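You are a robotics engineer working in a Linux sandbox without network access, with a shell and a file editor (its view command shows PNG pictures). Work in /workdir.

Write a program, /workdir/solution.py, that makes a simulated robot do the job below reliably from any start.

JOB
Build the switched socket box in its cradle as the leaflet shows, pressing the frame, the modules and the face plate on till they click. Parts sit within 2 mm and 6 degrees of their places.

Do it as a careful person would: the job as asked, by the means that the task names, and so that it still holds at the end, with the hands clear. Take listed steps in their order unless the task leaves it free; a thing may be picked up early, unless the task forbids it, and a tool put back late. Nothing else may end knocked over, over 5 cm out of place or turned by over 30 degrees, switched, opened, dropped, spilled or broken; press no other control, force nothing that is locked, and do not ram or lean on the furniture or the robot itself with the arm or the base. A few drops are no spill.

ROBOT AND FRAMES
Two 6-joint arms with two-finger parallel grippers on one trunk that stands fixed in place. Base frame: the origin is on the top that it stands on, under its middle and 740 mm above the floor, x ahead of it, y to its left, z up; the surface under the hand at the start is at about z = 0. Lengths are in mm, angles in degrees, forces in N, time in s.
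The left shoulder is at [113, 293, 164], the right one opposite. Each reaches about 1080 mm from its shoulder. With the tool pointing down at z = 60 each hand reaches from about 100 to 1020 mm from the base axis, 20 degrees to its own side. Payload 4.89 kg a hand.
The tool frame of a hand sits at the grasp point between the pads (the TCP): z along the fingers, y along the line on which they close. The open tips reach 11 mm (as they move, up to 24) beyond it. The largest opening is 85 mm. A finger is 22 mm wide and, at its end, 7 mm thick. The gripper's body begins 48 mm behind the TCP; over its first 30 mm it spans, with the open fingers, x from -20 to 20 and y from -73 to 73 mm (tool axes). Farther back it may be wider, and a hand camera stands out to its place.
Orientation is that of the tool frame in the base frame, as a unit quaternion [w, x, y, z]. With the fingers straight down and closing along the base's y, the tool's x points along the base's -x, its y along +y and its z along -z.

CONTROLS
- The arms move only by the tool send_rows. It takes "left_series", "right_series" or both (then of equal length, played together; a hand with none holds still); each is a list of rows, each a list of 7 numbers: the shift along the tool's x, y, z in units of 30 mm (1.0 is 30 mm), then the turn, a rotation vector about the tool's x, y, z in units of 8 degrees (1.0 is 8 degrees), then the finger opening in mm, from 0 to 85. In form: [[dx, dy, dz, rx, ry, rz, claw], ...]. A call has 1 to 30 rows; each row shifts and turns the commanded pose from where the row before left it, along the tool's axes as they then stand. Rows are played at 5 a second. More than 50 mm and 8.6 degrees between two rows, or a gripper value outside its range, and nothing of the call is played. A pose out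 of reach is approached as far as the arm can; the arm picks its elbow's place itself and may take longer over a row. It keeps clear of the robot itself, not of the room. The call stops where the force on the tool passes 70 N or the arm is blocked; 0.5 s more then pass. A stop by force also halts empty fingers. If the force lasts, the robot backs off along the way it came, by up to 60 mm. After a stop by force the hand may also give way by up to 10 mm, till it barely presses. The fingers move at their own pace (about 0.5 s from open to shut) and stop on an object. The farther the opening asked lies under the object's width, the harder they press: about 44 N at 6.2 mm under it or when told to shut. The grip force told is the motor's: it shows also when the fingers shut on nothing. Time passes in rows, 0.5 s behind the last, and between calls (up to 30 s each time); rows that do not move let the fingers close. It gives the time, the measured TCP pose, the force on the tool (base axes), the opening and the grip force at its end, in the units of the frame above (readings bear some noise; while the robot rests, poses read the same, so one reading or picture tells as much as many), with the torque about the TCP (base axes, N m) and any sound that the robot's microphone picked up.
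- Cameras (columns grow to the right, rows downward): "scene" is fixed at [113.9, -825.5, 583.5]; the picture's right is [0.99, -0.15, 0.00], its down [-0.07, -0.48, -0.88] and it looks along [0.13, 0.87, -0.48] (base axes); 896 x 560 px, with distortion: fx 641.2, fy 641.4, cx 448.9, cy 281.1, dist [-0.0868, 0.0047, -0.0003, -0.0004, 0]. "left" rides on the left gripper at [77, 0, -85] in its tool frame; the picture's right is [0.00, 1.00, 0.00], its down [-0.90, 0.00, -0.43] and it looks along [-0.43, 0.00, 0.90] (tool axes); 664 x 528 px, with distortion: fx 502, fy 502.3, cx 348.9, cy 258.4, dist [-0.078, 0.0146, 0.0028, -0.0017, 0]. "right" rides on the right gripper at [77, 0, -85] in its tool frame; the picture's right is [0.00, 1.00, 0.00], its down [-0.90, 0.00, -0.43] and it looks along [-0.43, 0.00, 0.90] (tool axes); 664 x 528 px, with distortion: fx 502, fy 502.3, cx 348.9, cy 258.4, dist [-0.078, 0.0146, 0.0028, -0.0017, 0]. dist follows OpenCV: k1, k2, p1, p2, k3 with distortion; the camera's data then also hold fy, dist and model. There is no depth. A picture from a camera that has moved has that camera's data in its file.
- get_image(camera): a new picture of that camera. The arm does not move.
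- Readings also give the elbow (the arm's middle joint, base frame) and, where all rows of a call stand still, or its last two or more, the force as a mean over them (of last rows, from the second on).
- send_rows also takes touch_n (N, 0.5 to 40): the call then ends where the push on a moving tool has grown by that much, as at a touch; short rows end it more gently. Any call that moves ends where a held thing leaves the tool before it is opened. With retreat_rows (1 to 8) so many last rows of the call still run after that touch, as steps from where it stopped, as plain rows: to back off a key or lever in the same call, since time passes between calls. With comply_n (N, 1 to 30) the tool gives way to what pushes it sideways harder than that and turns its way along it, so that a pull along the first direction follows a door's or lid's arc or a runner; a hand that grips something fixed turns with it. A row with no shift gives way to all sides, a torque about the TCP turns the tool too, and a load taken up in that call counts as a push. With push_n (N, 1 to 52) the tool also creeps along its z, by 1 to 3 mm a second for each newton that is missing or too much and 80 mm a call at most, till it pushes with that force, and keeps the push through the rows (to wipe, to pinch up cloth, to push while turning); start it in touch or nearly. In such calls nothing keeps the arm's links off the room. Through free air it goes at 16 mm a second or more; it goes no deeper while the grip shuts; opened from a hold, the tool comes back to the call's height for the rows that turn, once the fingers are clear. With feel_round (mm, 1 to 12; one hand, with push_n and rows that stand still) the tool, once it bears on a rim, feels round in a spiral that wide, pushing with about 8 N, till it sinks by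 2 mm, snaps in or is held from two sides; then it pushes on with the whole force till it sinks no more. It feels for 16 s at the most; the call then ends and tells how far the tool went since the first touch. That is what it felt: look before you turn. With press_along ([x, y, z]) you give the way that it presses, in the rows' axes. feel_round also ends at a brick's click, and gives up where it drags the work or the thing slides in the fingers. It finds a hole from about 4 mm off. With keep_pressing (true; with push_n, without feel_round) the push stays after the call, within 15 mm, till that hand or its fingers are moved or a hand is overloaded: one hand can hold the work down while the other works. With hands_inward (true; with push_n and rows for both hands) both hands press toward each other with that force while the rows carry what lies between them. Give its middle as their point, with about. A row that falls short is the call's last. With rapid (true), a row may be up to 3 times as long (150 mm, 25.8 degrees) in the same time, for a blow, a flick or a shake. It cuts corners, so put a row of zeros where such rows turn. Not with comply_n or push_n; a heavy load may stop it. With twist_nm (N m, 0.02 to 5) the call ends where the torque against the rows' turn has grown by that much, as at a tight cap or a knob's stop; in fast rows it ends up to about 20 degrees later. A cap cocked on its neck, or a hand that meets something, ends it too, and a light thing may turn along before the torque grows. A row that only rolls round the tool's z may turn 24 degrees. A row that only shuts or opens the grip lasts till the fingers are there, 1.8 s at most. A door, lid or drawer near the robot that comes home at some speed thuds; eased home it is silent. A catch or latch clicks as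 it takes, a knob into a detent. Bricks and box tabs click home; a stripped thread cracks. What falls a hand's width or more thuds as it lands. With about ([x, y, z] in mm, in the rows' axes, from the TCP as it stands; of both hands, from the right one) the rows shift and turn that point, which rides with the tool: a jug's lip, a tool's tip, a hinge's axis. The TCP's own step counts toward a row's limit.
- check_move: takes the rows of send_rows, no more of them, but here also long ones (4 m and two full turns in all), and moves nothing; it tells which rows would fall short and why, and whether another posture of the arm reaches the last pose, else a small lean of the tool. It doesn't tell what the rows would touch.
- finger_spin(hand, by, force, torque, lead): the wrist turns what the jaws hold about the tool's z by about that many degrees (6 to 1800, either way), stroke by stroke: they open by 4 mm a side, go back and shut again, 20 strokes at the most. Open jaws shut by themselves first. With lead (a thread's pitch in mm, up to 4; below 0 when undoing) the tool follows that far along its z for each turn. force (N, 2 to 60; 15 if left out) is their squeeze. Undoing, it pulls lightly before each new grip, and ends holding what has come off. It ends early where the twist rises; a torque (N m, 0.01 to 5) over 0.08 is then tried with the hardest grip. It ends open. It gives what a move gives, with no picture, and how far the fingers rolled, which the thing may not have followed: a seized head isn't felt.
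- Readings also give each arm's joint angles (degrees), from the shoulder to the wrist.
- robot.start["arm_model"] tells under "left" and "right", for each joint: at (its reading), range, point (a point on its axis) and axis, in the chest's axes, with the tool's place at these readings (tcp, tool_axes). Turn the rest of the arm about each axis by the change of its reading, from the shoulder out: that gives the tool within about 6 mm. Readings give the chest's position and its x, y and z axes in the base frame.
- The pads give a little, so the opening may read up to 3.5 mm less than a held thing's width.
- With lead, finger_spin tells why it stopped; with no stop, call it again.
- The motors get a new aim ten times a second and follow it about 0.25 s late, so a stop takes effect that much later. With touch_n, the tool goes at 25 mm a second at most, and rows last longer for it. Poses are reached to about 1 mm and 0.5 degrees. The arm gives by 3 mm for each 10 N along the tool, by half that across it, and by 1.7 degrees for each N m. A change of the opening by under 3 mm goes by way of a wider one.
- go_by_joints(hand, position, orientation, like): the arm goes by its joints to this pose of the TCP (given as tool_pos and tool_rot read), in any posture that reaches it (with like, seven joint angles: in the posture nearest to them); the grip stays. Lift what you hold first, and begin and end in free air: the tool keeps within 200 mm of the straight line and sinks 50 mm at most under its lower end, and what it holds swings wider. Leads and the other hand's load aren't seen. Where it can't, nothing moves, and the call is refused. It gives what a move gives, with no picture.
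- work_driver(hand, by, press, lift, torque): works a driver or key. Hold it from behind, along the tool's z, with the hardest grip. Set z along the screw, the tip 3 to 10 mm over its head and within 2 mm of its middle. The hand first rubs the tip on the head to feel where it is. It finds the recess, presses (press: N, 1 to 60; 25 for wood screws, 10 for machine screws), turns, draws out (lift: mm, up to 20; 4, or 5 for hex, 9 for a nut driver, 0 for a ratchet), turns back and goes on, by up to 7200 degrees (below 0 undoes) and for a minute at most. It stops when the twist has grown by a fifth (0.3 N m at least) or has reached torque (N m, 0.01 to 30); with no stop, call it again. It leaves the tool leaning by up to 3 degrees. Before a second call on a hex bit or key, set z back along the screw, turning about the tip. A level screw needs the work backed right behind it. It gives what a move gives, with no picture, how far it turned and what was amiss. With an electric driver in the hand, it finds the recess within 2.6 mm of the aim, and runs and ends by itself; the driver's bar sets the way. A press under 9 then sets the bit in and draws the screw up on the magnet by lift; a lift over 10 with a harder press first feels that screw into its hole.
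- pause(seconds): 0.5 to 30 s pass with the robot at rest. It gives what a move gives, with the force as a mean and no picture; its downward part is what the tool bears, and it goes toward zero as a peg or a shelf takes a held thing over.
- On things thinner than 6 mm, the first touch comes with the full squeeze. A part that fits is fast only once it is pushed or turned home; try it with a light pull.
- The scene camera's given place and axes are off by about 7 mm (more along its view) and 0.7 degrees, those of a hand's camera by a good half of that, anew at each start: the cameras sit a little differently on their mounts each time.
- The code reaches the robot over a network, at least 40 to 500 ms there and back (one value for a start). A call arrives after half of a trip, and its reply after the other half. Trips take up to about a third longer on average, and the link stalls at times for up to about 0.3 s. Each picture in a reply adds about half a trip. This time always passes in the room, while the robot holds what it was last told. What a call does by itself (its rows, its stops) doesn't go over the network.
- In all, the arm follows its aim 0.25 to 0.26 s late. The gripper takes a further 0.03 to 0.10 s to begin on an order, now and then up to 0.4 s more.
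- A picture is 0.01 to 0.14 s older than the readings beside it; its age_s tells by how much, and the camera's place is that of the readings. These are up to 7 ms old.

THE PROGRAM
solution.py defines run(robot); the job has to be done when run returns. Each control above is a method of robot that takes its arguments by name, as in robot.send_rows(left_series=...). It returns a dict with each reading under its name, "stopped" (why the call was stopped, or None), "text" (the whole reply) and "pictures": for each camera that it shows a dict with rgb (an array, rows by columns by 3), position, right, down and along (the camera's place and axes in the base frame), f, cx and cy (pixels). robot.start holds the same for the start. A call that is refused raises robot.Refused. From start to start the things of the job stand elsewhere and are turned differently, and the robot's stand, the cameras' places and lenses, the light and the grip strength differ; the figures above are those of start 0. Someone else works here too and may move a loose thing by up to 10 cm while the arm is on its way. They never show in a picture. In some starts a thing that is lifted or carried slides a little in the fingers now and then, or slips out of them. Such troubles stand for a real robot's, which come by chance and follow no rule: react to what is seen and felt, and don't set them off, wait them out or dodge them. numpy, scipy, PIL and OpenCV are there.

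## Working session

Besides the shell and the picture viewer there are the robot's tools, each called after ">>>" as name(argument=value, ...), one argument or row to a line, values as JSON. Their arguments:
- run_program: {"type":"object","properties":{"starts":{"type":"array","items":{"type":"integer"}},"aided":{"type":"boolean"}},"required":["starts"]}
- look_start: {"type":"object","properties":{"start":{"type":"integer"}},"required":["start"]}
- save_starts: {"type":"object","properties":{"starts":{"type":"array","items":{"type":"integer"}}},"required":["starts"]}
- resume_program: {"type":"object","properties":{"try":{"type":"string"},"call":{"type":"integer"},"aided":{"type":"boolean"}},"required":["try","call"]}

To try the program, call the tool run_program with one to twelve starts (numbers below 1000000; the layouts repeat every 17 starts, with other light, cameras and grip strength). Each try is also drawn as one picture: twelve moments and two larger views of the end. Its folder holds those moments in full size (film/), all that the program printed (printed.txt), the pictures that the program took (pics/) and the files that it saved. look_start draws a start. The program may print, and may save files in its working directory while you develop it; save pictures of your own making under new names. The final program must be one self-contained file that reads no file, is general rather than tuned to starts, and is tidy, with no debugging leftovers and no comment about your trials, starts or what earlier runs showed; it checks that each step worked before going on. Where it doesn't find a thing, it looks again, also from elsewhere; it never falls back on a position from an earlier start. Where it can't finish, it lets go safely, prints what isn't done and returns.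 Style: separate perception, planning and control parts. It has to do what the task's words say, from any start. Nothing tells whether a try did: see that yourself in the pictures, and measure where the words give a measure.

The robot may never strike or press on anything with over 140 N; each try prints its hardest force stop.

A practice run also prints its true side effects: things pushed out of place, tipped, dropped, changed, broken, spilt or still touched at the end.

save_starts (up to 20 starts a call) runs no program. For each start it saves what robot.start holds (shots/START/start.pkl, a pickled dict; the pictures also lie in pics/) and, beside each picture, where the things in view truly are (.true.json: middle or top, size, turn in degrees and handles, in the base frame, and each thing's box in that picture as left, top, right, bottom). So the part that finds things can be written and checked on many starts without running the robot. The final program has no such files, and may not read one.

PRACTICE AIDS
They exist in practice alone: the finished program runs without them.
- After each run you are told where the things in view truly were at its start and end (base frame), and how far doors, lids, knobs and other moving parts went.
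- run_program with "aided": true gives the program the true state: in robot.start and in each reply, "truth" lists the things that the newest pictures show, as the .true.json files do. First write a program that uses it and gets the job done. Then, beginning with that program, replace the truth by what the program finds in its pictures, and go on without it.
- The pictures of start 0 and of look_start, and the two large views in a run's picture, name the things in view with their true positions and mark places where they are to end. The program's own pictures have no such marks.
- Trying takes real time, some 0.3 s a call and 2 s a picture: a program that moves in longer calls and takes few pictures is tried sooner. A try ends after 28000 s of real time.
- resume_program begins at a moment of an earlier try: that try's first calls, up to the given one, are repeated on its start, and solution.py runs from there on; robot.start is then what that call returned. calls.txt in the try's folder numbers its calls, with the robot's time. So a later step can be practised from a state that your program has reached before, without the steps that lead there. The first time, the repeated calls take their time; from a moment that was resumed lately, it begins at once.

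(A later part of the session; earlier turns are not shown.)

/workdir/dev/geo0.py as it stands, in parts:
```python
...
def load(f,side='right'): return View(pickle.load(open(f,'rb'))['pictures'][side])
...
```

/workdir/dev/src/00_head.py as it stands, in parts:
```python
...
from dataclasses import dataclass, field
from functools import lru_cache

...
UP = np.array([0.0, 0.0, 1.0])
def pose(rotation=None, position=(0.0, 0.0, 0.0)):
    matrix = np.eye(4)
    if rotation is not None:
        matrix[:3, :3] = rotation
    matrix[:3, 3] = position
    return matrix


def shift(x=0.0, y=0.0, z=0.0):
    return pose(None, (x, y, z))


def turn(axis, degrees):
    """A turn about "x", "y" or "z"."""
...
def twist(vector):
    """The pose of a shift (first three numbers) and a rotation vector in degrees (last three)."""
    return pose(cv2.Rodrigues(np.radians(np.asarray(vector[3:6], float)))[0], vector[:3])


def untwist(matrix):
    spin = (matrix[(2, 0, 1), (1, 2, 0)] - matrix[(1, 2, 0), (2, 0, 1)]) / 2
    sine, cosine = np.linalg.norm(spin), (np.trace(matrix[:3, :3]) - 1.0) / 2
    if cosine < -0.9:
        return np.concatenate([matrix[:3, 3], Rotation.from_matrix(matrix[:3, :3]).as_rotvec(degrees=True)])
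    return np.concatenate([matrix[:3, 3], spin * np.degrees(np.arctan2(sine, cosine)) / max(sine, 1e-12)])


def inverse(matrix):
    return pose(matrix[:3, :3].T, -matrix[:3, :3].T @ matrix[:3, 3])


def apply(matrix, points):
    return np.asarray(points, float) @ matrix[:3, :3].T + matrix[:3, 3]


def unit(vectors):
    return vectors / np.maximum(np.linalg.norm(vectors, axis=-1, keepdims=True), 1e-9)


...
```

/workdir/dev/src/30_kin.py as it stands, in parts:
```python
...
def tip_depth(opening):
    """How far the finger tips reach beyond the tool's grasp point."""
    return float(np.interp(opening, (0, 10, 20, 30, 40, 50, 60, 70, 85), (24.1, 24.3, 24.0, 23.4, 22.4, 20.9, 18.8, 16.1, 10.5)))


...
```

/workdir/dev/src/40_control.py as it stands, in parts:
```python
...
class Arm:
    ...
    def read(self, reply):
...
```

View /tmp/a.png

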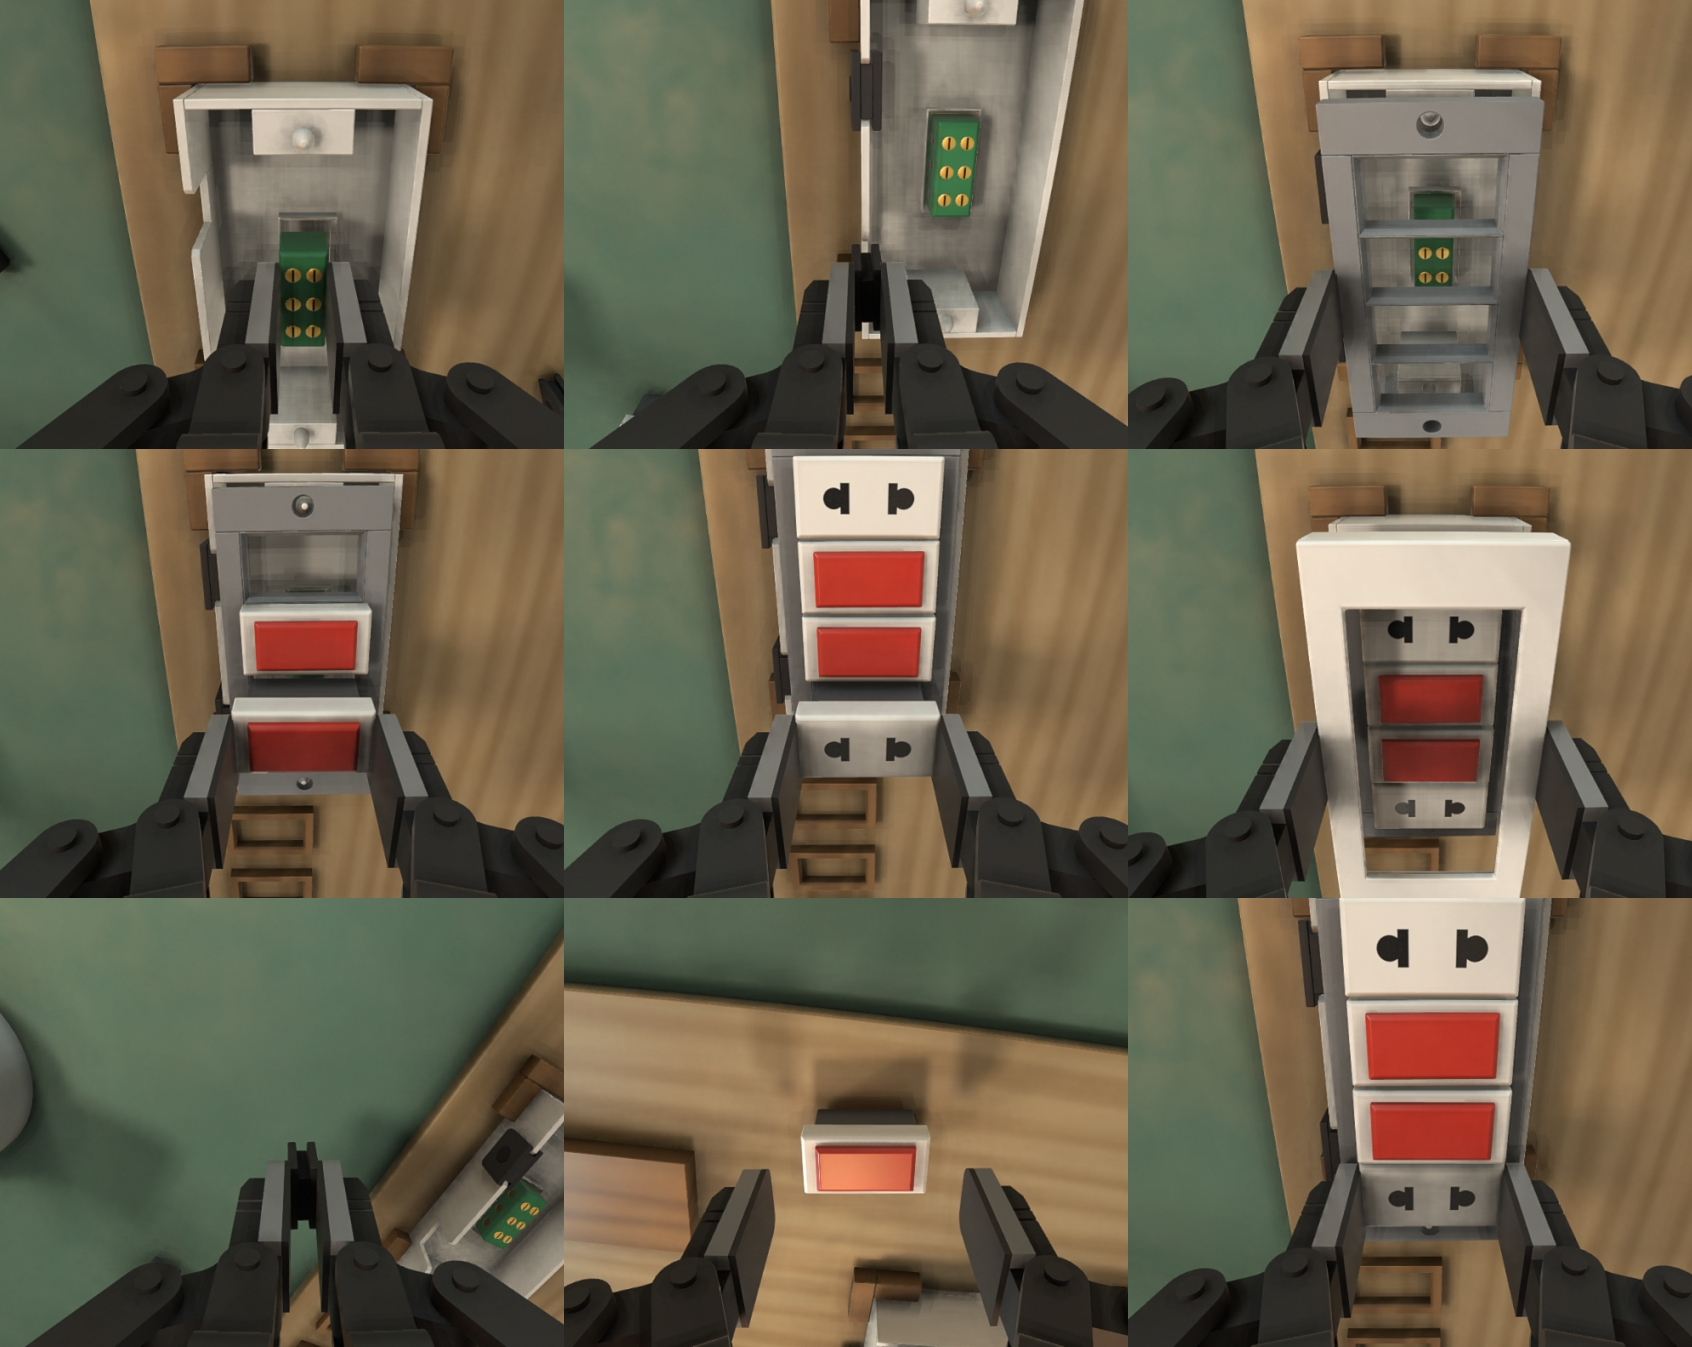

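```bash
cd /workdir/dev; cat > src/10_shapes.py <<'E'


# ======================================================================================
# Shapes
# ======================================================================================

MAT, WOOD, BROWN, WHITE, GREY, DARK, RED, GREEN, BRASS, UNKNOWN = range(10)


def box(xs, ys, zs):
    """The corners of a box; a single number stands for minus to plus that number."""
    return np.array(list(itertools.product(*[(-span, span) if np.isscalar(span) else span for span in (xs, ys, zs)])), float)


def slab(outline, ys):
    """An outline in x and z, drawn out along y."""
    return np.array([(x, y, z) for x, z in outline for y in ys], float)


def circle(x, y, radius):
    angles = np.radians(np.arange(22.5, 360.0, 45.0))
    return np.c_[x + 1.05 * radius * np.cos(angles), y + 1.05 * radius * np.sin(angles)]


def disc(x, y, radius, zs):
    return np.array([(*point, z) for point in circle(x, y, radius) for z in zs])


def mirrored(solids, axis):
    """The solids together with their mirror images across x = 0 (axis 0) or y = 0 (axis 1)."""
    return solids + [(points * np.where(np.arange(3) == axis, -1.0, 1.0), material) for points, material in solids]


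class Shape:
    """A rigid thing made of convex solids, each given by its corners and its material."""

    def __init__(self, solids, spacing=2.0):
        self.solids, self.spacing = solids, spacing
        self.corners = np.vstack([points for points, _ in solids])
        self.low, self.high = self.corners.min(axis=0), self.corners.max(axis=0)
        self.middle, self.half = (self.low + self.high) / 2, (self.high - self.low) / 2
        self.hulls = [ConvexHull(points) for points, _ in solids]
        planes = [hull.equations[np.unique(hull.equations.round(4) + 0.0, axis=0, return_index=True)[1]] for hull in self.hulls]
        self.planes = np.vstack(planes)
        self.plane_solid = np.repeat(np.arange(len(solids)), [len(faces) for faces in planes])
        self.first_plane = np.searchsorted(self.plane_solid, np.arange(len(solids)))
        self.materials = np.array([material for _, material in solids])

    def cast(self, origins, rays):
        """Where rays first meet the shape: distance (infinite for a miss), material and face normal."""
        slopes = rays @ self.planes[:, :3].T + 1e-9
        distances = -(origins @ self.planes[:, :3].T + self.planes[:, 3]) / slopes
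        entries = np.where(slopes < 0.0, distances, -np.inf)
        enter = np.maximum.reduceat(entries, self.first_plane, axis=1)
        leave = np.minimum.reduceat(np.where(slopes > 0.0, distances, np.inf), self.first_plane, axis=1)
        enter[(enter > leave) | (enter < 0.0)] = np.inf
        solid = enter.argmin(axis=1)
        face = np.where(self.plane_solid == solid[:, None], entries, -np.inf).argmax(axis=1)
        return enter.min(axis=1), self.materials[solid], self.planes[face, :3]

    @cached_property
    def edges(self):
        """Points along the solids' edges, with the direction of each."""
        points, directions = [], []
        for hull in self.hulls:
            for face, corner in itertools.product(range(len(hull.simplices)), range(3)):
                other = hull.neighbors[face, corner]
                start, end = hull.points[np.delete(hull.simplices[face], corner)]
                length = np.linalg.norm(end - start)
                if other > face and length > 1.2 and hull.equations[face, :3] @ hull.equations[other, :3] < 0.99:
                    count = max(int(length / self.spacing), 1)
                    points.append(start + (np.arange(count)[:, None] + 0.5) / count * (end - start))
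                    directions.append(np.tile((end - start) / length, (count, 1)))
        return np.vstack(points), np.vstack(directions)

    @cached_property
    def skin(self):
        """Points spread over the outside, with the area that each stands for as a vector along its normal, and materials."""
        counts = np.ceil(2 * self.half / self.spacing).astype(int)
        steps = 2 * self.half / counts
        points, areas, materials = [], [], []
        for axis, sign in itertools.product(range(3), (-1.0, 1.0)):
            outward = sign * np.eye(3)[axis]
            spans = [[self.middle[i] + sign * (self.half[i] + 1.0)] if i == axis else
                     self.low[i] + (np.arange(counts[i]) + 0.5) * steps[i] for i in range(3)]
            origins = np.array(list(itertools.product(*spans)))
            distances, found, _ = self.cast(origins, np.tile(-outward, (len(origins), 1)))
            hit = np.isfinite(distances)
            points.append(origins[hit] - distances[hit, None] * outward)
            areas.append(np.tile(outward * steps.prod() / steps[axis], (hit.sum(), 1)))
            materials.append(found[hit])
        return np.vstack(points), np.vstack(areas), np.concatenate(materials)


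def cast(scene, origin, rays):
    """Where rays first meet a scene, a list of (shape, pose): distance, material, normal and place in the list."""
    distances, materials = np.full(len(rays), np.inf), np.full(len(rays), MAT)
    normals, owners = np.tile(UP, (len(rays), 1)), np.full(len(rays), -1)
    for owner, (shape, placed) in enumerate(scene):
        start, local = apply(inverse(placed), origin), rays @ placed[:3, :3] + 1e-9
        lows, highs = (shape.low - start) / local, (shape.high - start) / local
        enter, leave = np.minimum(lows, highs).max(axis=1), np.maximum(lows, highs).min(axis=1)
        near = np.flatnonzero((enter <= leave) & (leave > 0.0) & (enter < distances))
        if len(near):
            distance, material, normal = shape.cast(start, local[near])
            first = distance < distances[near]
            hit = near[first]
            distances[hit], materials[hit], owners[hit] = distance[first], material[first], owner
            normals[hit] = normal[first] @ placed[:3, :3].T
    return distances, materials, normals, owners
E
sed -i 's/from functools import lru_cache/from functools import cached_property, lru_cache/' src/00_head.py
cat > src/20_view.py <<'E'


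# ======================================================================================
# Perception: pictures and edges
# ======================================================================================

LOOKS = np.array([[75, 108, 88], [150, 122, 80], [110, 76, 48], [205, 205, 205], [125, 130, 140],
                  [40, 40, 42], [185, 48, 42], [45, 112, 55], [205, 160, 70], [60, 60, 60]], float)


def stated_pose(picture):
    left, _, right = np.linalg.svd(np.array([picture["right"], picture["down"], picture["along"]]).T)
    return pose(left @ right, picture["position"])


@lru_cache(maxsize=None)
def finger_shape(opening):
    """What hides the scene from a hand's own camera, in the tool frame."""
    tip, inner = tip_depth(opening), opening / 2
    pad = box(11.3, (inner - 0.2, inner + 7.0), (tip - 39.0, tip + 0.3))
    bracket = box(12.0, (inner + 2.0, inner + 15.0), (tip - 45.0, tip - 4.0))
    links = np.vstack([box(20.0, (inner - 3.0, inner + 26.0), (tip - 60.0, tip - 33.0)), box(20.0, (10.0, 50.0 + 0.35 * opening), (-70.0, -45.0))])
    return Shape(mirrored([(pad, UNKNOWN), (bracket, UNKNOWN), (links, UNKNOWN)], 1))


class View:
    """A picture from a hand's camera, with the place from which it was taken."""

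    def __init__(self, picture, camera_fix, tool, opening):
        self.rgb = cv2.GaussianBlur(picture["rgb"][..., :3].astype(np.float32), (0, 0), 0.7)
        self.size = np.array(self.rgb.shape[1::-1])
        self.focal = np.array([picture["f"], picture.get("fy", picture["f"])])
        self.centre = np.array([picture["cx"], picture["cy"]])
        self.distortion = np.array(picture.get("dist", np.zeros(5)), float)
        self.stated = stated_pose(picture)
        self.pose = self.stated @ camera_fix
        self.tool = tool
        self.fingers = (finger_shape(round(opening)), tool)

    @property
    def origin(self):
        return self.pose[:3, 3]

    def pixels(self, local):
        """The pixels of points given in the camera's frame."""
        depth = np.maximum(local[..., 2], 1.0)
        x, y = np.clip(local[..., 0] / depth, -1.5, 1.5), np.clip(local[..., 1] / depth, -1.5, 1.5)
        k1, k2, p1, p2, k3 = self.distortion
        square = x * x + y * y
        gain = 1.0 + square * (k1 + square * (k2 + square * k3))
        bent = [x * gain + 2 * p1 * x * y + p2 * (square + 2 * x * x), y * gain + p1 * (square + 2 * y * y) + 2 * p2 * x * y]
        return np.stack(bent, axis=-1) * self.focal + self.centre

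    def project(self, points):
        return self.pixels(apply(inverse(self.pose), points))

    def rays(self, pixels):
        matrix = np.array([[self.focal[0], 0.0, self.centre[0]], [0.0, self.focal[1], self.centre[1]], [0.0, 0.0, 1.0]])
        flat = cv2.undistortPoints(np.asarray(pixels, float).reshape(-1, 1, 2), matrix, self.distortion).reshape(-1, 2)
        return unit(np.c_[flat, np.ones(len(flat))]) @ self.pose[:3, :3].T

    def on_level(self, pixels, height):
        """Where the rays of pixels come down to a height."""
        rays = self.rays(pixels)
        return self.origin + rays * (height - self.origin[2]) / np.minimum(rays[:, 2:], -0.05)

    def inside(self, pixels, border=3.0):
        return np.all((pixels > border) & (pixels < self.size - 1 - border), axis=-1)

    def colours(self, pixels):
        pixels = pixels.astype(np.float32)
        return cv2.remap(self.rgb, pixels[..., 0], pixels[..., 1], cv2.INTER_LINEAR, borderMode=cv2.BORDER_REPLICATE)


class Contour:
    """The edges of a shape that should show in a view, and where they are found in it."""

    def __init__(self, view, shape, placed, scene):
        self.view = view
        points, directions = shape.edges
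        world = apply(placed, points)
        pixels = view.project(world)
        tangents = unit(view.project(apply(placed, points + 0.1 * directions)) - pixels)
        normals = tangents[:, ::-1] * (-1.0, 1.0)
        shown = np.flatnonzero(view.inside(pixels))
        expected = np.zeros((len(shown), 3))
        if len(shown):
            ranges = np.linalg.norm(world[shown] - view.origin, axis=1)
            everything = [(shape, placed), view.fingers, *scene]
            sides = [cast(everything, view.origin, view.rays(pixels[shown] + side * normals[shown])) for side in (-1.2, 1.2)]
            distances, materials, faces, owners = (np.array(column) for column in zip(*sides))
            offsets = np.minimum(distances, 5000.0) - ranges
            own = ((owners == 0) & (np.abs(offsets) < 2.5)).any(axis=0) & (offsets > -2.5).all(axis=0)
            shades = (0.75 + 0.25 * faces[..., 2]) * np.where((offsets > 3.0) & (owners == 0), 0.8, 1.0)
            expected = np.diff(LOOKS[materials] * shades[..., None], axis=0)[0]
            kept = own & (materials != UNKNOWN).all(axis=0) & (np.linalg.norm(expected, axis=1) > 25.0)
            shown, expected = shown[kept], expected[kept]
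        self.points, self.normals, self.expected = points[shown], normals[shown], unit(expected)
        self.found, self.weights = pixels[shown], np.zeros(len(shown))

    def search(self, placed, reach):
        """Looks across each edge, so many pixels far, for the best change of colour."""
        if not len(self.points):
            return
        pixels = self.view.project(apply(placed, self.points))
        steps = np.arange(-reach - 1.5, reach + 1.6, 0.5)
        lines = pixels[:, None] + self.normals[:, None] * steps[:, None]
        along = self.normals[:, None, ::-1] * (-1.0, 1.0)
        profiles = sum(self.view.colours(lines + side * along) for side in (-1.5, 0.0, 1.5)) / 3
        changes, steps = profiles[:, 2:] - profiles[:, :-2], steps[1:-1]
        strength = np.linalg.norm(changes, axis=2)
        agreement = 0.6 + 0.4 * (unit(changes) * self.expected[:, None]).sum(axis=2)
        peaks = np.zeros_like(strength)
        peaks[:, 1:-1] = (strength[:, 1:-1] >= strength[:, :-2]) & (strength[:, 1:-1] > strength[:, 2:])
        merits = peaks * np.sqrt(strength) * agreement * np.exp(-0.5 * (steps / reach) ** 2)
        rows, best = np.arange(len(pixels)), np.clip(merits.argmax(axis=1), 1, len(steps) - 2)
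        before, peak, after = (strength[rows, best + i] for i in (-1, 0, 1))
        offsets = steps[best] + 0.25 * np.clip((before - after) / np.minimum(before - 2 * peak + after, -1e-6), -1.0, 1.0)
        self.found = pixels + self.normals * offsets[:, None]
        self.weights = peaks[rows, best] * agreement[rows, best] * np.clip((peak - 2.0) / 12.0, 0.0, 1.0)

    def misses(self, to_camera):
        """How many pixels each edge lies off what was found, with the shape at a pose in the camera's frame."""
        return ((self.view.pixels(apply(to_camera, self.points)) - self.found) * self.normals).sum(axis=1)


def solve(misses, weights, start, priors, tolerance, rounds=3):
    """Robust least squares: the values for which the weighted misses (pixels) and the priors (sigmas) are smallest."""
    values = np.array(start, float)
    for _ in range(rounds):
        errors, pulls = misses(values), priors(values)
        nudged = values + 0.01 * np.eye(len(values))
        slopes = np.array([misses(other) - errors for other in nudged]).T / 0.01
        prior_slopes = np.array([priors(other) - pulls for other in nudged]).T / 0.01
        step = np.zeros(len(values))
        for _ in range(4):
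            trust = weights / (1.0 + ((errors + slopes @ step) / tolerance) ** 2) ** 2 / (2.0 * tolerance) ** 2
            information = slopes.T @ (slopes * trust[:, None]) + prior_slopes.T @ prior_slopes
            step = -np.linalg.solve(information, slopes.T @ (trust * errors) + prior_slopes.T @ pulls)
        values += step
    return values


def fit_edges(views, shape, placed, scene, prior, sigmas, reaches=(6.0, 4.0, 2.5, 1.5), frame=None):
    """The pose at which a shape's edges match the views. The prior's sigmas hold along the axes of the given frame."""
    pivot = pose(None if frame is None else frame[:3, :3], apply(prior, shape.middle))
    local = inverse(pivot) @ prior
    values = untwist(inverse(pivot) @ placed @ inverse(local))
    for reach in reaches:
        contours = [Contour(view, shape, placed, scene) for view in views]
        for contour in contours:
            contour.search(placed, reach)
        cameras = [inverse(view.pose) @ pivot for view in views]

        def misses(vector):
            moved = twist(vector) @ local
            return np.concatenate([contour.misses(camera @ moved) for contour, camera in zip(contours, cameras)])

        weights = np.concatenate([contour.weights for contour in contours])
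        values = solve(misses, weights, values, lambda vector: vector / sigmas, reach / 2.0, 2)
        placed = pivot @ twist(values) @ local
    return placed, float((weights * (np.abs(misses(values)) < 1.0)).sum() / max(len(weights), 20))


def calibrate(views, shape, poses, scene, camera_fix):
    """The camera's true pose on its mount and the shape's pose, from views of it and its pose as each view shows it."""
    placed = poses[0]
    values = np.r_[untwist(camera_fix), np.zeros(6)]
    sigmas = np.array([5.0, 5.0, 5.0, 0.5, 0.5, 0.5, 20.0, 20.0, 20.0, 2.0, 2.0, 10.0])
    for tolerance in (30.0, 8.0, 2.0, 1.0, 0.7):
        contours = [Contour(view, shape, seen, scene) for view, seen in zip(views, poses)]
        for contour, seen in zip(contours, poses):
            contour.search(seen, 2.0)

        def misses(vector):
            back, moved = inverse(twist(vector[:6])), placed @ twist(vector[6:])
            return np.concatenate([contour.misses(back @ inverse(contour.view.stated) @ moved) for contour in contours])

        weights = np.concatenate([contour.weights for contour in contours])
        values = solve(misses, weights, values, lambda vector: vector / sigmas, tolerance)
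    return twist(values[:6]), placed @ twist(values[6:]), float((weights * (np.abs(misses(values)) < 1.0)).mean())
E
cat > dims.py <<'E'
def shell_solids(a=60,b=30,w=2.4,h=30,n0=20,n1=36,nz=12,px=46.5,py=12,sx=19,sy=9,sc=2,sz=6,sw=1.2,f=2.5):
    c=1.5; front=(-b,-b+w)
    half=[(box((a-w,a),b,(0,h)),WHITE),(slab([(n1,0),(a,0),(a,h),(n1+c,h),(n1,h-c)],front),WHITE),(box((n0,n1),front,(0,nz)),WHITE),
      (box((px,a-w),py,(0,h)),WHITE),(np.vstack([disc(51,0,2.75,(h,h+3)),disc(51,0,1,(h+6.5,))]),WHITE),(box((sx-sw,sx),(sc-sy,sc+sy),(0,sz)),WHITE)]
    return mirrored(half,0)+[(box(a,b,(0,f)),WHITE),(box(a,(b-w,b),(0,h)),WHITE),(slab([(-n0,0),(n0,0),(n0,h-c),(n0-c,h),(c-n0,h),(-n0,h-c)],front),WHITE),
      (box(sx,(sc-sy,sc-sy+sw),(0,sz)),WHITE),(box(sx,(sc+sy-sw,sc+sy),(0,sz)),WHITE)]
E
cat > lib.py <<'E'
import pickle,glob,time,sys,os
_d=os.path.dirname(os.path.abspath(__file__))
for _f in sorted(glob.glob(_d+'/src/*.py')): exec(compile(open(_f).read(),_f,'exec'))
np.set_printoptions(precision=2,suppress=True,linewidth=200)
def mkview(x,fix=np.eye(4)): return View(x['pic'],fix,x['tool'],x['opening'])
def draw(v,shape,P,scene=(),S=3,pad=12,im=None):
    c=Contour(v,shape,P,list(scene)); px=v.project(apply(P,c.points)); c.search(P,1.5)
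    al=v.project(apply(P,shape.corners)); lo=np.maximum(al.min(0)-pad,0).astype(int); hi=np.minimum(al.max(0)+pad,v.size).astype(int)
    im=cv2.resize(v.rgb[lo[1]:hi[1],lo[0]:hi[0]].clip(0,255).astype(np.uint8),None,fx=S,fy=S,interpolation=cv2.INTER_CUBIC)
    ms=c.misses(inverse(v.pose)@P)
    for p,w,m in zip(px,c.weights,ms): cv2.circle(im,tuple(int(round(q)) for q in ((p-lo+.5)*S-.5)),1,(255,255,0) if w>.3 and abs(m)<1 else (255,0,255),-1)
    return im
def sheet(ims,W=1700,f='/tmp/a.png'):
    rows=[[]]
    for im in ims:
        if sum(i.shape[1] for i in rows[-1])+im.shape[1]>W and rows[-1]: rows.append([])
        rows[-1].append(im[:,:W])
    out=np.zeros((sum(max(i.shape[0] for i in r) for r in rows),W,3),np.uint8); y=0
    for r in rows:
        x=0
        for i in r: out[y:y+i.shape[0],x:x+i.shape[1]]=i; x+=i.shape[1]
        y+=max(i.shape[0] for i in r)
    cv2.imwrite(f,out[...,::-1])
def ortho(v,M,z,ext,res,axes=(0,1,2)):
    xs=np.arange(ext[0],ext[1],1/res); ys=np.arange(ext[3],ext[2],-1/res)
    X,Y=np.meshgrid(xs,ys); P=np.zeros(X.shape+(3,)); P[...,axes[0]]=X;P[...,axes[1]]=Y;P[...,axes[2]]=z
    im=v.colours(v.project(apply(M,P))).clip(0,255).astype(np.uint8); big=10 if res>3 else 50
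    for x in range(int(np.ceil(ext[0])),int(ext[1])):
        if res<=3 and x%10: continue
        c=int(round((x-ext[0])*res)); L=14 if x%big==0 else 9 if x%5==0 else 4
        cv2.line(im,(c,0),(c,L),(255,255,0))
        if x%big==0 and c<im.shape[1]: cv2.putText(im,str(x),(c-8,28),0,.4,(255,255,0)); im[30::6,c]=(255,0,255)
    for y in range(int(np.ceil(ext[2])),int(ext[3])):
        if res<=3 and y%10: continue
        c=int(round((ext[3]-y)*res)); L=14 if y%big==0 else 9 if y%5==0 else 4
        cv2.line(im,(0,c),(L,c),(255,255,0))
        if y%big==0 and c<im.shape[0]: cv2.putText(im,str(y),(16,c+4),0,.4,(255,255,0)); im[c,40::6]=(255,0,255)
    return im
def datasets(): return sorted(glob.glob(_d+'/../runs/00[79]*/data.pkl'))+[_d+'/../runs/010_start5/data.pkl']
E
cat > v1.py <<'E'
from lib import *
exec(open('dims.py').read())
SH=Shape(shell_solids(),2.5); out={}
for f in datasets():
    D=pickle.load(open(f,'rb'))
    for side in ('right','left'):
        X=[x for x in D if x['tag']=='shell' and x['side']==side]
        if len(X)<4: continue
        t=[t for x in X for t in x['truth'] if 'shell' in t['name']][0]; S=shift(*t['centre'][:2],9)@turn('z',-90)
        V=[mkview(x) for x in X]; t0=time.time(); Ps=[];q=[]
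        for v in V:
            P,s=fit_edges([v],SH,S,[],S,np.array([6,6,6,.5,.5,.5]),(20,14,10,6,4,2.5,1.5)); Ps.append(P); q.append(s)
        fix,P,s=calibrate(V,SH,Ps,[],np.eye(4)); out[f,side]=fix,P
        print(f[-20:-9],side[0],np.array(q),untwist(fix),untwist(inverse(S)@P),round(s,2),round(time.time()-t0,1))
pickle.dump(out,open('cal.pkl','wb'))
E
python3 v1.py
```

```text
007_start17 r [0.76 0.7  0.76 0.76 0.74 0.81] [ 0.55 -0.76 -9.85 -0.17  0.03 -0.31] [ 0.19  1.02  1.62 -0.02 -0.06  0.34] 0.75 2.4
007_start17 l [0.8  0.72 0.78 0.79 0.77 0.81] [-6.75  2.43  2.31  0.27 -0.    0.38] [ 1.49  1.41 -0.76 -0.01 -0.11 -0.31] 0.77 2.0
007_start27 r [0.74 0.65 0.78 0.72 0.75 0.81] [-1.3  -2.75  6.57  0.36 -0.21 -0.07] [-0.37  0.94  0.95  0.1  -0.05 -0.06] 0.74 2.0
007_start27 l [0.78 0.71 0.77 0.74 0.76 0.81] [-1.2   2.41  4.82  0.03  0.01  0.19] [ 0.38  1.83 -0.91  0.06 -0.01 -0.11] 0.76 2.1
009_start18 r [0.78 0.72 0.76 0.74 0.77 0.79] [ 0.72 -2.37 -4.63 -0.06  0.2  -0.13] [0.32 0.63 1.61 0.06 0.06 0.07] 0.76 2.1
009_start21 r [0.78 0.7  0.76 0.75 0.74 0.8 ] [ 0.34  1.35 -2.73  0.32  0.02 -0.08] [-0.74 -0.52  1.34 -0.16 -0.06  0.21] 0.75 2.4
009_start23 r [0.77 0.73 0.79 0.76 0.78 0.8 ] [1.57 3.94 2.97 0.35 0.27 0.  ] [ 0.69 -0.44  1.3  -0.11  0.03  0.23] 0.74 2.5
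009_start23 l [0.8  0.72 0.78 0.81 0.79 0.84] [ 1.09 -3.34 -8.07 -0.24  0.45 -0.36] [ 1.37 -1.52 -0.73 -0.06  0.05  0.15] 0.76 2.4
009_start26 r [0.8  0.7  0.76 0.74 0.77 0.83] [-3.12  1.02 -4.06 -0.02  0.42 -0.21] [-1.08 -0.06  1.14 -0.06  0.08  0.43] 0.76 2.4
009_start26 l [0.8  0.75 0.77 0.76 0.78 0.83] [-1.73  1.35  0.04  0.24  0.37 -0.1 ] [-1.3   0.94 -0.13 -0.04  0.03  0.02] 0.78 2.0
009_start28 r [0.78 0.68 0.74 0.77 0.76 0.77] [-2.93  0.84  2.98 -0.31 -0.15  0.  ] [ 0.54  0.26  1.3   0.01  0.01 -0.17] 0.74 2.3
009_start29 r [0.76 0.69 0.76 0.78 0.8  0.78] [-0.91  4.34 -1.39  0.12  0.63 -0.56] [0.56 0.15 0.53 0.05 0.03 0.61] 0.75 2.2
009_start29 l [0.81 0.72 0.78 0.73 0.79 0.82] [ 0.24 -1.05  2.33  0.27  0.38  0.47] [ 1.28 -0.48 -0.49  0.01 -0.02 -0.29] 0.75 2.4
009_start32 r [0.78 0.71 0.77 0.8  0.77 0.83] [-0.67 -1.97 -6.03 -0.04  0.21 -0.13] [ 0.72 -0.78  1.21 -0.17  0.02 -0.31] 0.76 2.3
009_start32 l [0.82 0.73 0.79 0.81 0.77 0.84] [ 0.42 -3.63 -0.65 -0.11  0.66 -0.04] [ 0.88 -1.91 -0.31 -0.22 -0.    0.63] 0.78 2.0
009_start33 r [0.76 0.7  0.76 0.76 0.75 0.78] [ 0.95  3.82  1.88 -0.61 -0.14  0.31] [ 0.73 -0.4   0.95  0.07 -0.09 -0.12] 0.75 2.0
009_start44 r [0.81 0.72 0.74 0.74 0.79 0.8 ] [-2.12  0.87  8.94  0.08  0.44 -0.49] [-0.58 -0.54  0.85  0.07 -0.02  0.43] 0.77 2.7
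/010_start5 l [0.8  0.75 0.78 0.78 0.82] [-2.43  2.95  0.83  0.41  0.19  0.06] [ 1.55 -0.56 -0.09 -0.08 -0.    0.15] 0.76 2.1
```

```bash
cd /workdir/dev; cat > v2.py <<'E'
from lib import *
exec(open('dims.py').read())
cal=pickle.load(open('cal.pkl','rb'))
def tune(fn,par,obs,spacing,rounds=2,refit=None,steps=(.4,.2)):
    def cost(p):
        sh=Shape(fn(**p),spacing); tot=0;n=0
        for v,P,sc in obs:
            c=Contour(v,sh,P,sc); c.search(P,2.5); m=c.misses(inverse(v.pose)@P)
            tot+=(c.weights*np.exp(-.5*(m/1.0)**2)).sum(); n+=len(m)
        return tot/n
    for st in steps:
        for k in par:
            xs=np.array([-2,-1,0,1,2])*st; ys=[cost({**par,k:par[k]+d}) for d in xs]
            i=int(np.clip(np.argmax(ys),1,3)); a,b,c=ys[i-1:i+2]
            d=xs[i]+st*np.clip(.5*(a-c)/min(a-2*b+c,-1e-9),-1,1); par[k]=round(par[k]+d,2)
        print({k:float(v) for k,v in par.items()},round(cost(par),3),flush=True)
        if refit: refit(Shape(fn(**par),spacing))
    return par
if __name__=='__main__':
    obs=[]
    for (f,side),(fix,P) in list(cal.items())[::5]:
        D=pickle.load(open(f,'rb'))
        for x in D:
            if x['tag']=='shell' and x['side']==side: obs.append([mkview(x,fix),P,[]])
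    def refit(sh):
        for o in obs: o[1]=fit_edges([o[0]],sh,o[1],[],o[1],np.array([.3,.3,.3,.1,.1,.1]),(2,1.5))[0]
    obs=obs[::2]+obs[1::6]
    par=tune(shell_solids,dict(sc=2,sz=6,sx=19,sy=9,sw=1.2,a=60,b=30,w=2.4,h=30,n0=20,n1=36,nz=12,px=46.5,py=12),obs,2.5,refit=refit)
    sh=Shape(shell_solids(**par),2.5)
    sheet([draw(v,sh,P,S=2) for v,P,_ in obs[:4]])
E
time python3 v2.py
```

```text
{'sc': 2.23, 'sz': 5.2, 'sx': 18.76, 'sy': 9.23, 'sw': 0.4, 'a': 60.0, 'b': 29.98, 'w': 2.41, 'h': 29.99, 'n0': 20.06, 'n1': 35.96, 'nz': 11.98, 'px': 46.59, 'py': 12.0} 0.793Traceback (most recent call last):
  File "/workdir/dev/v2.py", line 28, in <module>
    par=tune(shell_solids,dict(sc=2,sz=6,sx=19,sy=9,sw=1.2,a=60,b=30,w=2.4,h=30,n0=20,n1=36,nz=12,px=46.5,py=12),obs,2.5,refit=refit)
  File "/workdir/dev/v2.py", line 13, in tune
    xs=np.array([-2,-1,0,1,2])*st; ys=[cost({**par,k:par[k]+d}) for d in xs]
                                       ~~~~^^^^^^^^^^^^^^^^^^^^
  File "/workdir/dev/v2.py", line 6, in cost
    sh=Shape(fn(**p),spacing); tot=0;n=0
  File "/workdir/dev/src/10_shapes.py", line 42, in __init__
    self.hulls = [ConvexHull(points) for points, _ in solids]
                  ~~~~~~~~~~^^^^^^^^
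  File "scipy/spatial/_qhull.pyx", line 2492, in scipy.spatial._qhull.ConvexHull.__init__
  File "scipy/spatial/_qhull.pyx", line 356, in scipy.spatial._qhull._Qhull.__init__
scipy.spatial._qhull.QhullError: QH6013 qhull input error: input is less than 3-dimensional since all points have the same x coordinate 19.16

While executing:  | qhull i Qt
Options selected for Qhull 2020.2.r 2020/08/31:
  run-id 1860952373  incidence  Qtriangulate  _pre-merge  _zero-centrum
  _max-width 19  Error-roundoff 2.7e-14  _one-merge 1.9e-13
  _near-inside 9.3e-13  Visible-distance 5.3e-14  U-max-coplanar 5.3e-14
  Width-outside 1.1e-13  _wide-facet 3.2e-13  _maxoutside 2.1e-13


real	0m40.751s
user	1m18.648s
sys	0m0.466s
```

View /tmp/a.png

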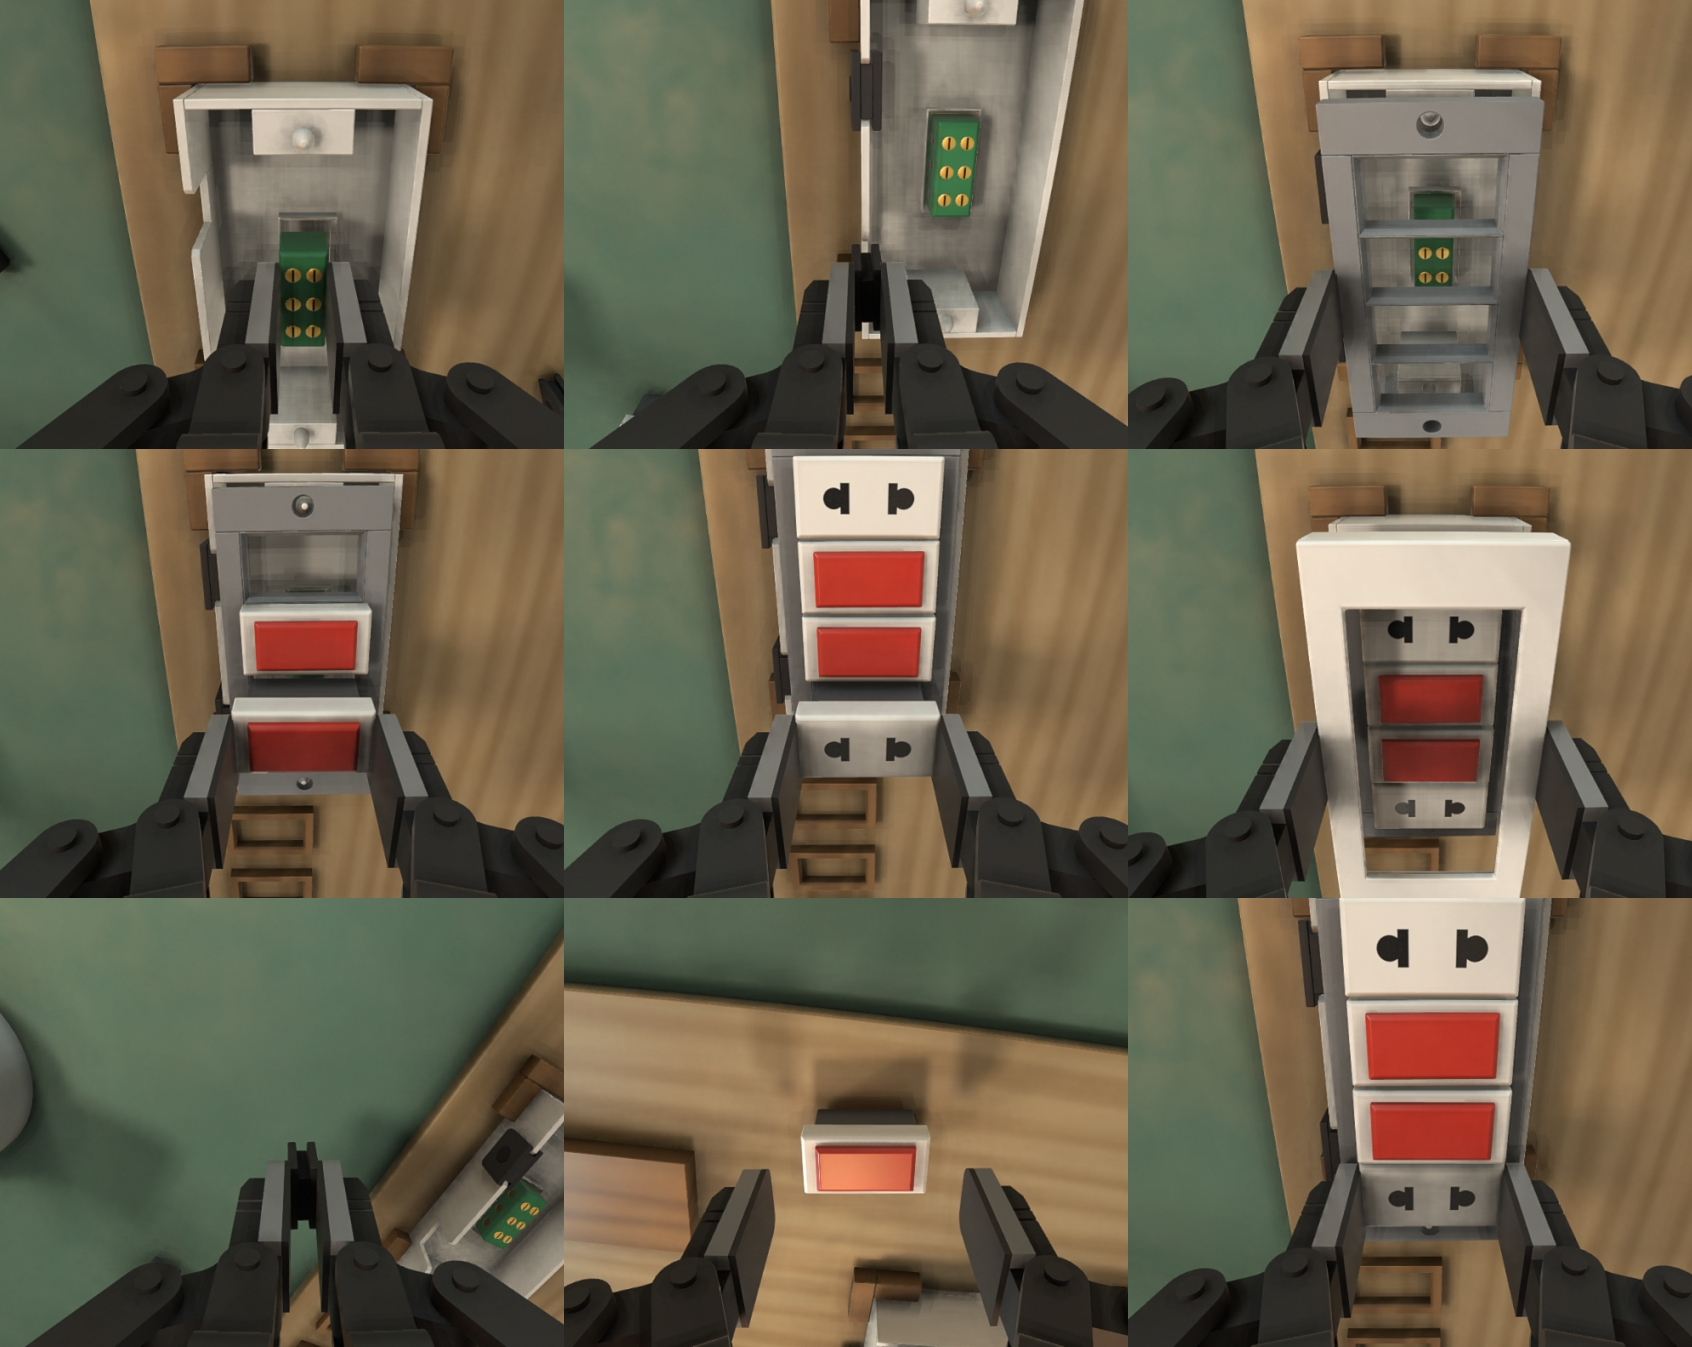

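```bash
cd /workdir/dev; export OMP_NUM_THREADS=1 OPENBLAS_NUM_THREADS=1; sed -i '1i import os; os.environ["OPENBLAS_NUM_THREADS"]="1"' lib.py
cat >> dims.py <<'E'
def term(a=17,b=7,h=14,sx=10,sy=3.1,r=2.3,hz=6,hr=2):
    s=[(box(a,b,(0,h)),GREEN)]
    for x in (-sx,0,sx):
        s+=[(disc(x,y,r,(h-1,15)),BRASS) for y in (-sy,sy)]+[(slab(circle(x,hz,hr),(-b-.1,b+.1)),BROWN)]
    return s
def cord(a=11,t=3.9,g=1.55,c=7.65,h=18,ch=1.5):
    o=[(-a+ch,0),(a-ch,0),(a,ch),(a,h),(-a,h),(-a,ch)]
    return mirrored([(slab(o,(g,t)),DARK)],1)+[(box(c,g,(0,h)),DARK)]
def frame(a=56.5,b=26.5,h=7,wx=9.8,wy=17.5,r=3.1):
    s=mirrored([(box((33+wx,a),b,(0,h)),GREY),(box((11+wx,33-wx),b,(0,h)),GREY)],0)+mirrored([(box(a,(wy,b),(0,h)),GREY)],1)+[(box(11-wx,b,(0,h)),GREY)]
    return s
def switch(a=10.6,b=20,c=18,h=27,bx=8.8,by=17,rx=8,ry=15.5,rh=30):
    return [(box(a,b,(c,h)),WHITE),(box(bx,by,(0,c)),DARK),(box(rx,ry,(h,rh)),RED)]
def outlet(a=10.6,b=20,c=18,h=27,bx=8.8,by=17,s0=5.3,s1=7.7,sx=4,cy=9.5,r=2.8):
    return [(box(a,b,(c,h)),WHITE),(box(bx,by,(0,c)),DARK)]+mirrored([(box(sx,(s0,s1),(h-1,h+.1)),DARK),(disc(0,cy,r,(h-1,h+.1)),DARK)],1)
def plate(a=60,b=30,h=15,wx=44.5,wy=20.5,t=3,k=2.4):
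    return mirrored([(box((wx,a),b,(h-t,h)),WHITE),(box((a-k,a),b,(0,h)),WHITE)],0)+mirrored([(box(a,(wy,b),(h-t,h)),WHITE),(box(a,(b-k,b),(0,h)),WHITE)],1)
E
cat > v3.py <<'E'
from v2 import *
import inspect
FN={'green terminal block':(term,1.5),'black cord entry':(cord,1.2),'grey mounting frame':(frame,2.5),'red switch module':(switch,1.5),'outlet module':(outlet,1.5),'face plate':(plate,2.5)}
def groups(name):
    for f in datasets():
        D=pickle.load(open(f,'rb'))
        for x,y in zip(D,D[1:]):
            if x['tag']==y['tag']==name and x['side']==y['side'] and (f,x['side']) in cal:
                fix,S=cal[f,x['side']]; V=[mkview(x,fix),mkview(y,fix)]
                ts=[min([t for t in z['truth'] if t['name']==name] or [dict(centre=[0,0,999])],key=lambda t:np.linalg.norm(v.project(t['centre'])-v.centre)) for z,v in zip((x,y),V)]
                if ts[0]==ts[1] and ts[0].get('tilt')==0: yield V,shift(*ts[0]['centre'][:2],ts[0]['foot_top_z'][0]+S[2,3]-9)@turn('z',ts[0]['yaw']),S
if __name__=='__main__':
  ims=[]
  for name in list(FN)[int(sys.argv[1])::2]:
    fn,sp=FN[name]; par={k:p.default for k,p in inspect.signature(fn).parameters.items() if not (fn is frame and k=='r')}
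    G=[list(g) for g in itertools.islice(groups(name),8)]; obs=[]
    def refit(sh,R=(2,1.5)):
        obs.clear();q=[]
        for g in G:
            g[1],s=fit_edges(g[0],sh,g[1],[],g[1],np.array([3,3,1,.1,.1,2]),R); obs.extend([v,g[1],[]] for v in g[0]); q.append(s)
        print('  fit',np.array(q))
    refit(Shape(fn(**par),sp),(8,6,4,2.5,1.5)); print(name,len(G))
    par=tune(fn,par,obs,sp,refit=refit,steps=(.3,.2))
    ims+=[draw(v,Shape(fn(**par),sp),P,S=1.2 if sp>2 else 2.6) for v,P,_ in obs[:4]]
  sheet(ims,f=f'/tmp/{"ab"[int(sys.argv[1])]}.png')
E
(python3 v3.py 0 > /tmp/o0 2>&1 & python3 v3.py 1 > /tmp/o1 2>&1; wait); cat /tmp/o0 /tmp/o1 | cut -c1-220; python3 -c "
import cv2,numpy as np;cv2.imwrite('/tmp/c.png',np.vstack([cv2.imread('/tmp/a.png'),cv2.imread('/tmp/b.png')]))"
```

```text
  fit [0.48 0.66 0.58 0.57 0.69]
green terminal block 5
{'a': 16.77, 'b': 6.83, 'h': 14.12, 'sx': 10.04, 'sy': 3.04, 'r': 2.15, 'hz': 6.41, 'hr': 1.4} 0.66
  fit [0.6  0.72 0.67 0.59 0.82]
{'a': 16.81, 'b': 6.81, 'h': 14.21, 'sx': 10.04, 'sy': 3.04, 'r': 2.15, 'hz': 6.55, 'hr': 1.0} 0.665
  fit [0.6  0.72 0.65 0.6  0.81]
  fit [0.54 0.64 0.56 0.62 0.64 0.53 0.52 0.64]
grey mounting frame 8
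{'a': 56.63, 'b': 26.49, 'h': 6.57, 'wx': 9.51, 'wy': 17.38} 0.655
  fit [0.6  0.67 0.66 0.69 0.71 0.59 0.56 0.68]
{'a': 56.64, 'b': 26.52, 'h': 6.33, 'wx': 9.49, 'wy': 17.4} 0.656
  fit [0.6  0.68 0.66 0.68 0.75 0.59 0.56 0.68]
  fit [0.68 0.6  0.71 0.64 0.7  0.7  0.8  0.63]
outlet module 8
{'a': 10.56, 'b': 19.93, 'c': 18.25, 'h': 26.81, 'bx': 8.23, 'by': 16.4, 's0': 5.29, 's1': 7.6, 'sx': 3.99, 'cy': 9.37, 'r': 2.78} 0.739
  fit [0.78 0.71 0.73 0.71 0.77 0.8  0.85 0.73]
{'a': 10.57, 'b': 19.92, 'c': 18.37, 'h': 26.82, 'bx': 8.21, 'by': 16.4, 's0': 5.29, 's1': 7.59, 'sx': 3.96, 'cy': 9.36, 'r': 2.78} 0.754
  fit [0.79 0.71 0.76 0.72 0.74 0.79 0.84 0.7 ]
  fit [0.8  0.39 0.68 0.73 0.53 0.6  0.46 0.49]
black cord entry 8
{'a': 10.94, 't': 4.1, 'g': 1.87, 'c': 7.57, 'h': 17.71, 'ch': 2.1} 0.694
  fit [0.86 0.5  0.77 0.85 0.79 0.83 0.65 0.67]
{'a': 10.92, 't': 4.18, 'g': 1.8, 'c': 7.58, 'h': 17.62, 'ch': 2.5} 0.74
  fit [0.85 0.53 0.78 0.84 0.84 0.85 0.66 0.67]
  fit [0.66 0.54 0.56 0.56 0.78 0.7  0.51 0.58]
red switch module 8
{'a': 10.54, 'b': 19.97, 'c': 18.6, 'h': 27.17, 'bx': 8.2, 'by': 17.28, 'rx': 7.7, 'ry': 15.37, 'rh': 29.7} 0.719
  fit [0.78 0.78 0.77 0.6  0.8  0.76 0.66 0.79]
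{'a': 10.57, 'b': 19.95, 'c': 18.83, 'h': 27.13, 'bx': 8.12, 'by': 17.39, 'rx': 7.75, 'ry': 15.4, 'rh': 29.64} 0.733
  fit [0.8  0.77 0.77 0.68 0.85 0.75 0.67 0.79]
  fit [0.83 0.87 0.82 0.83 0.85]
face plate 5
{'a': 59.96, 'b': 29.97, 'h': 15.06, 'wx': 44.59, 'wy': 20.66, 't': 2.41, 'k': 3.0} 0.855
  fit [0.88 0.87 0.89 0.86 0.85]
{'a': 59.9, 'b': 29.96, 'h': 15.16, 'wx': 44.66, 'wy': 20.68, 't': 2.01, 'k': 2.72} 0.873
  fit [0.91 0.9  0.91 0.92 0.93]
```

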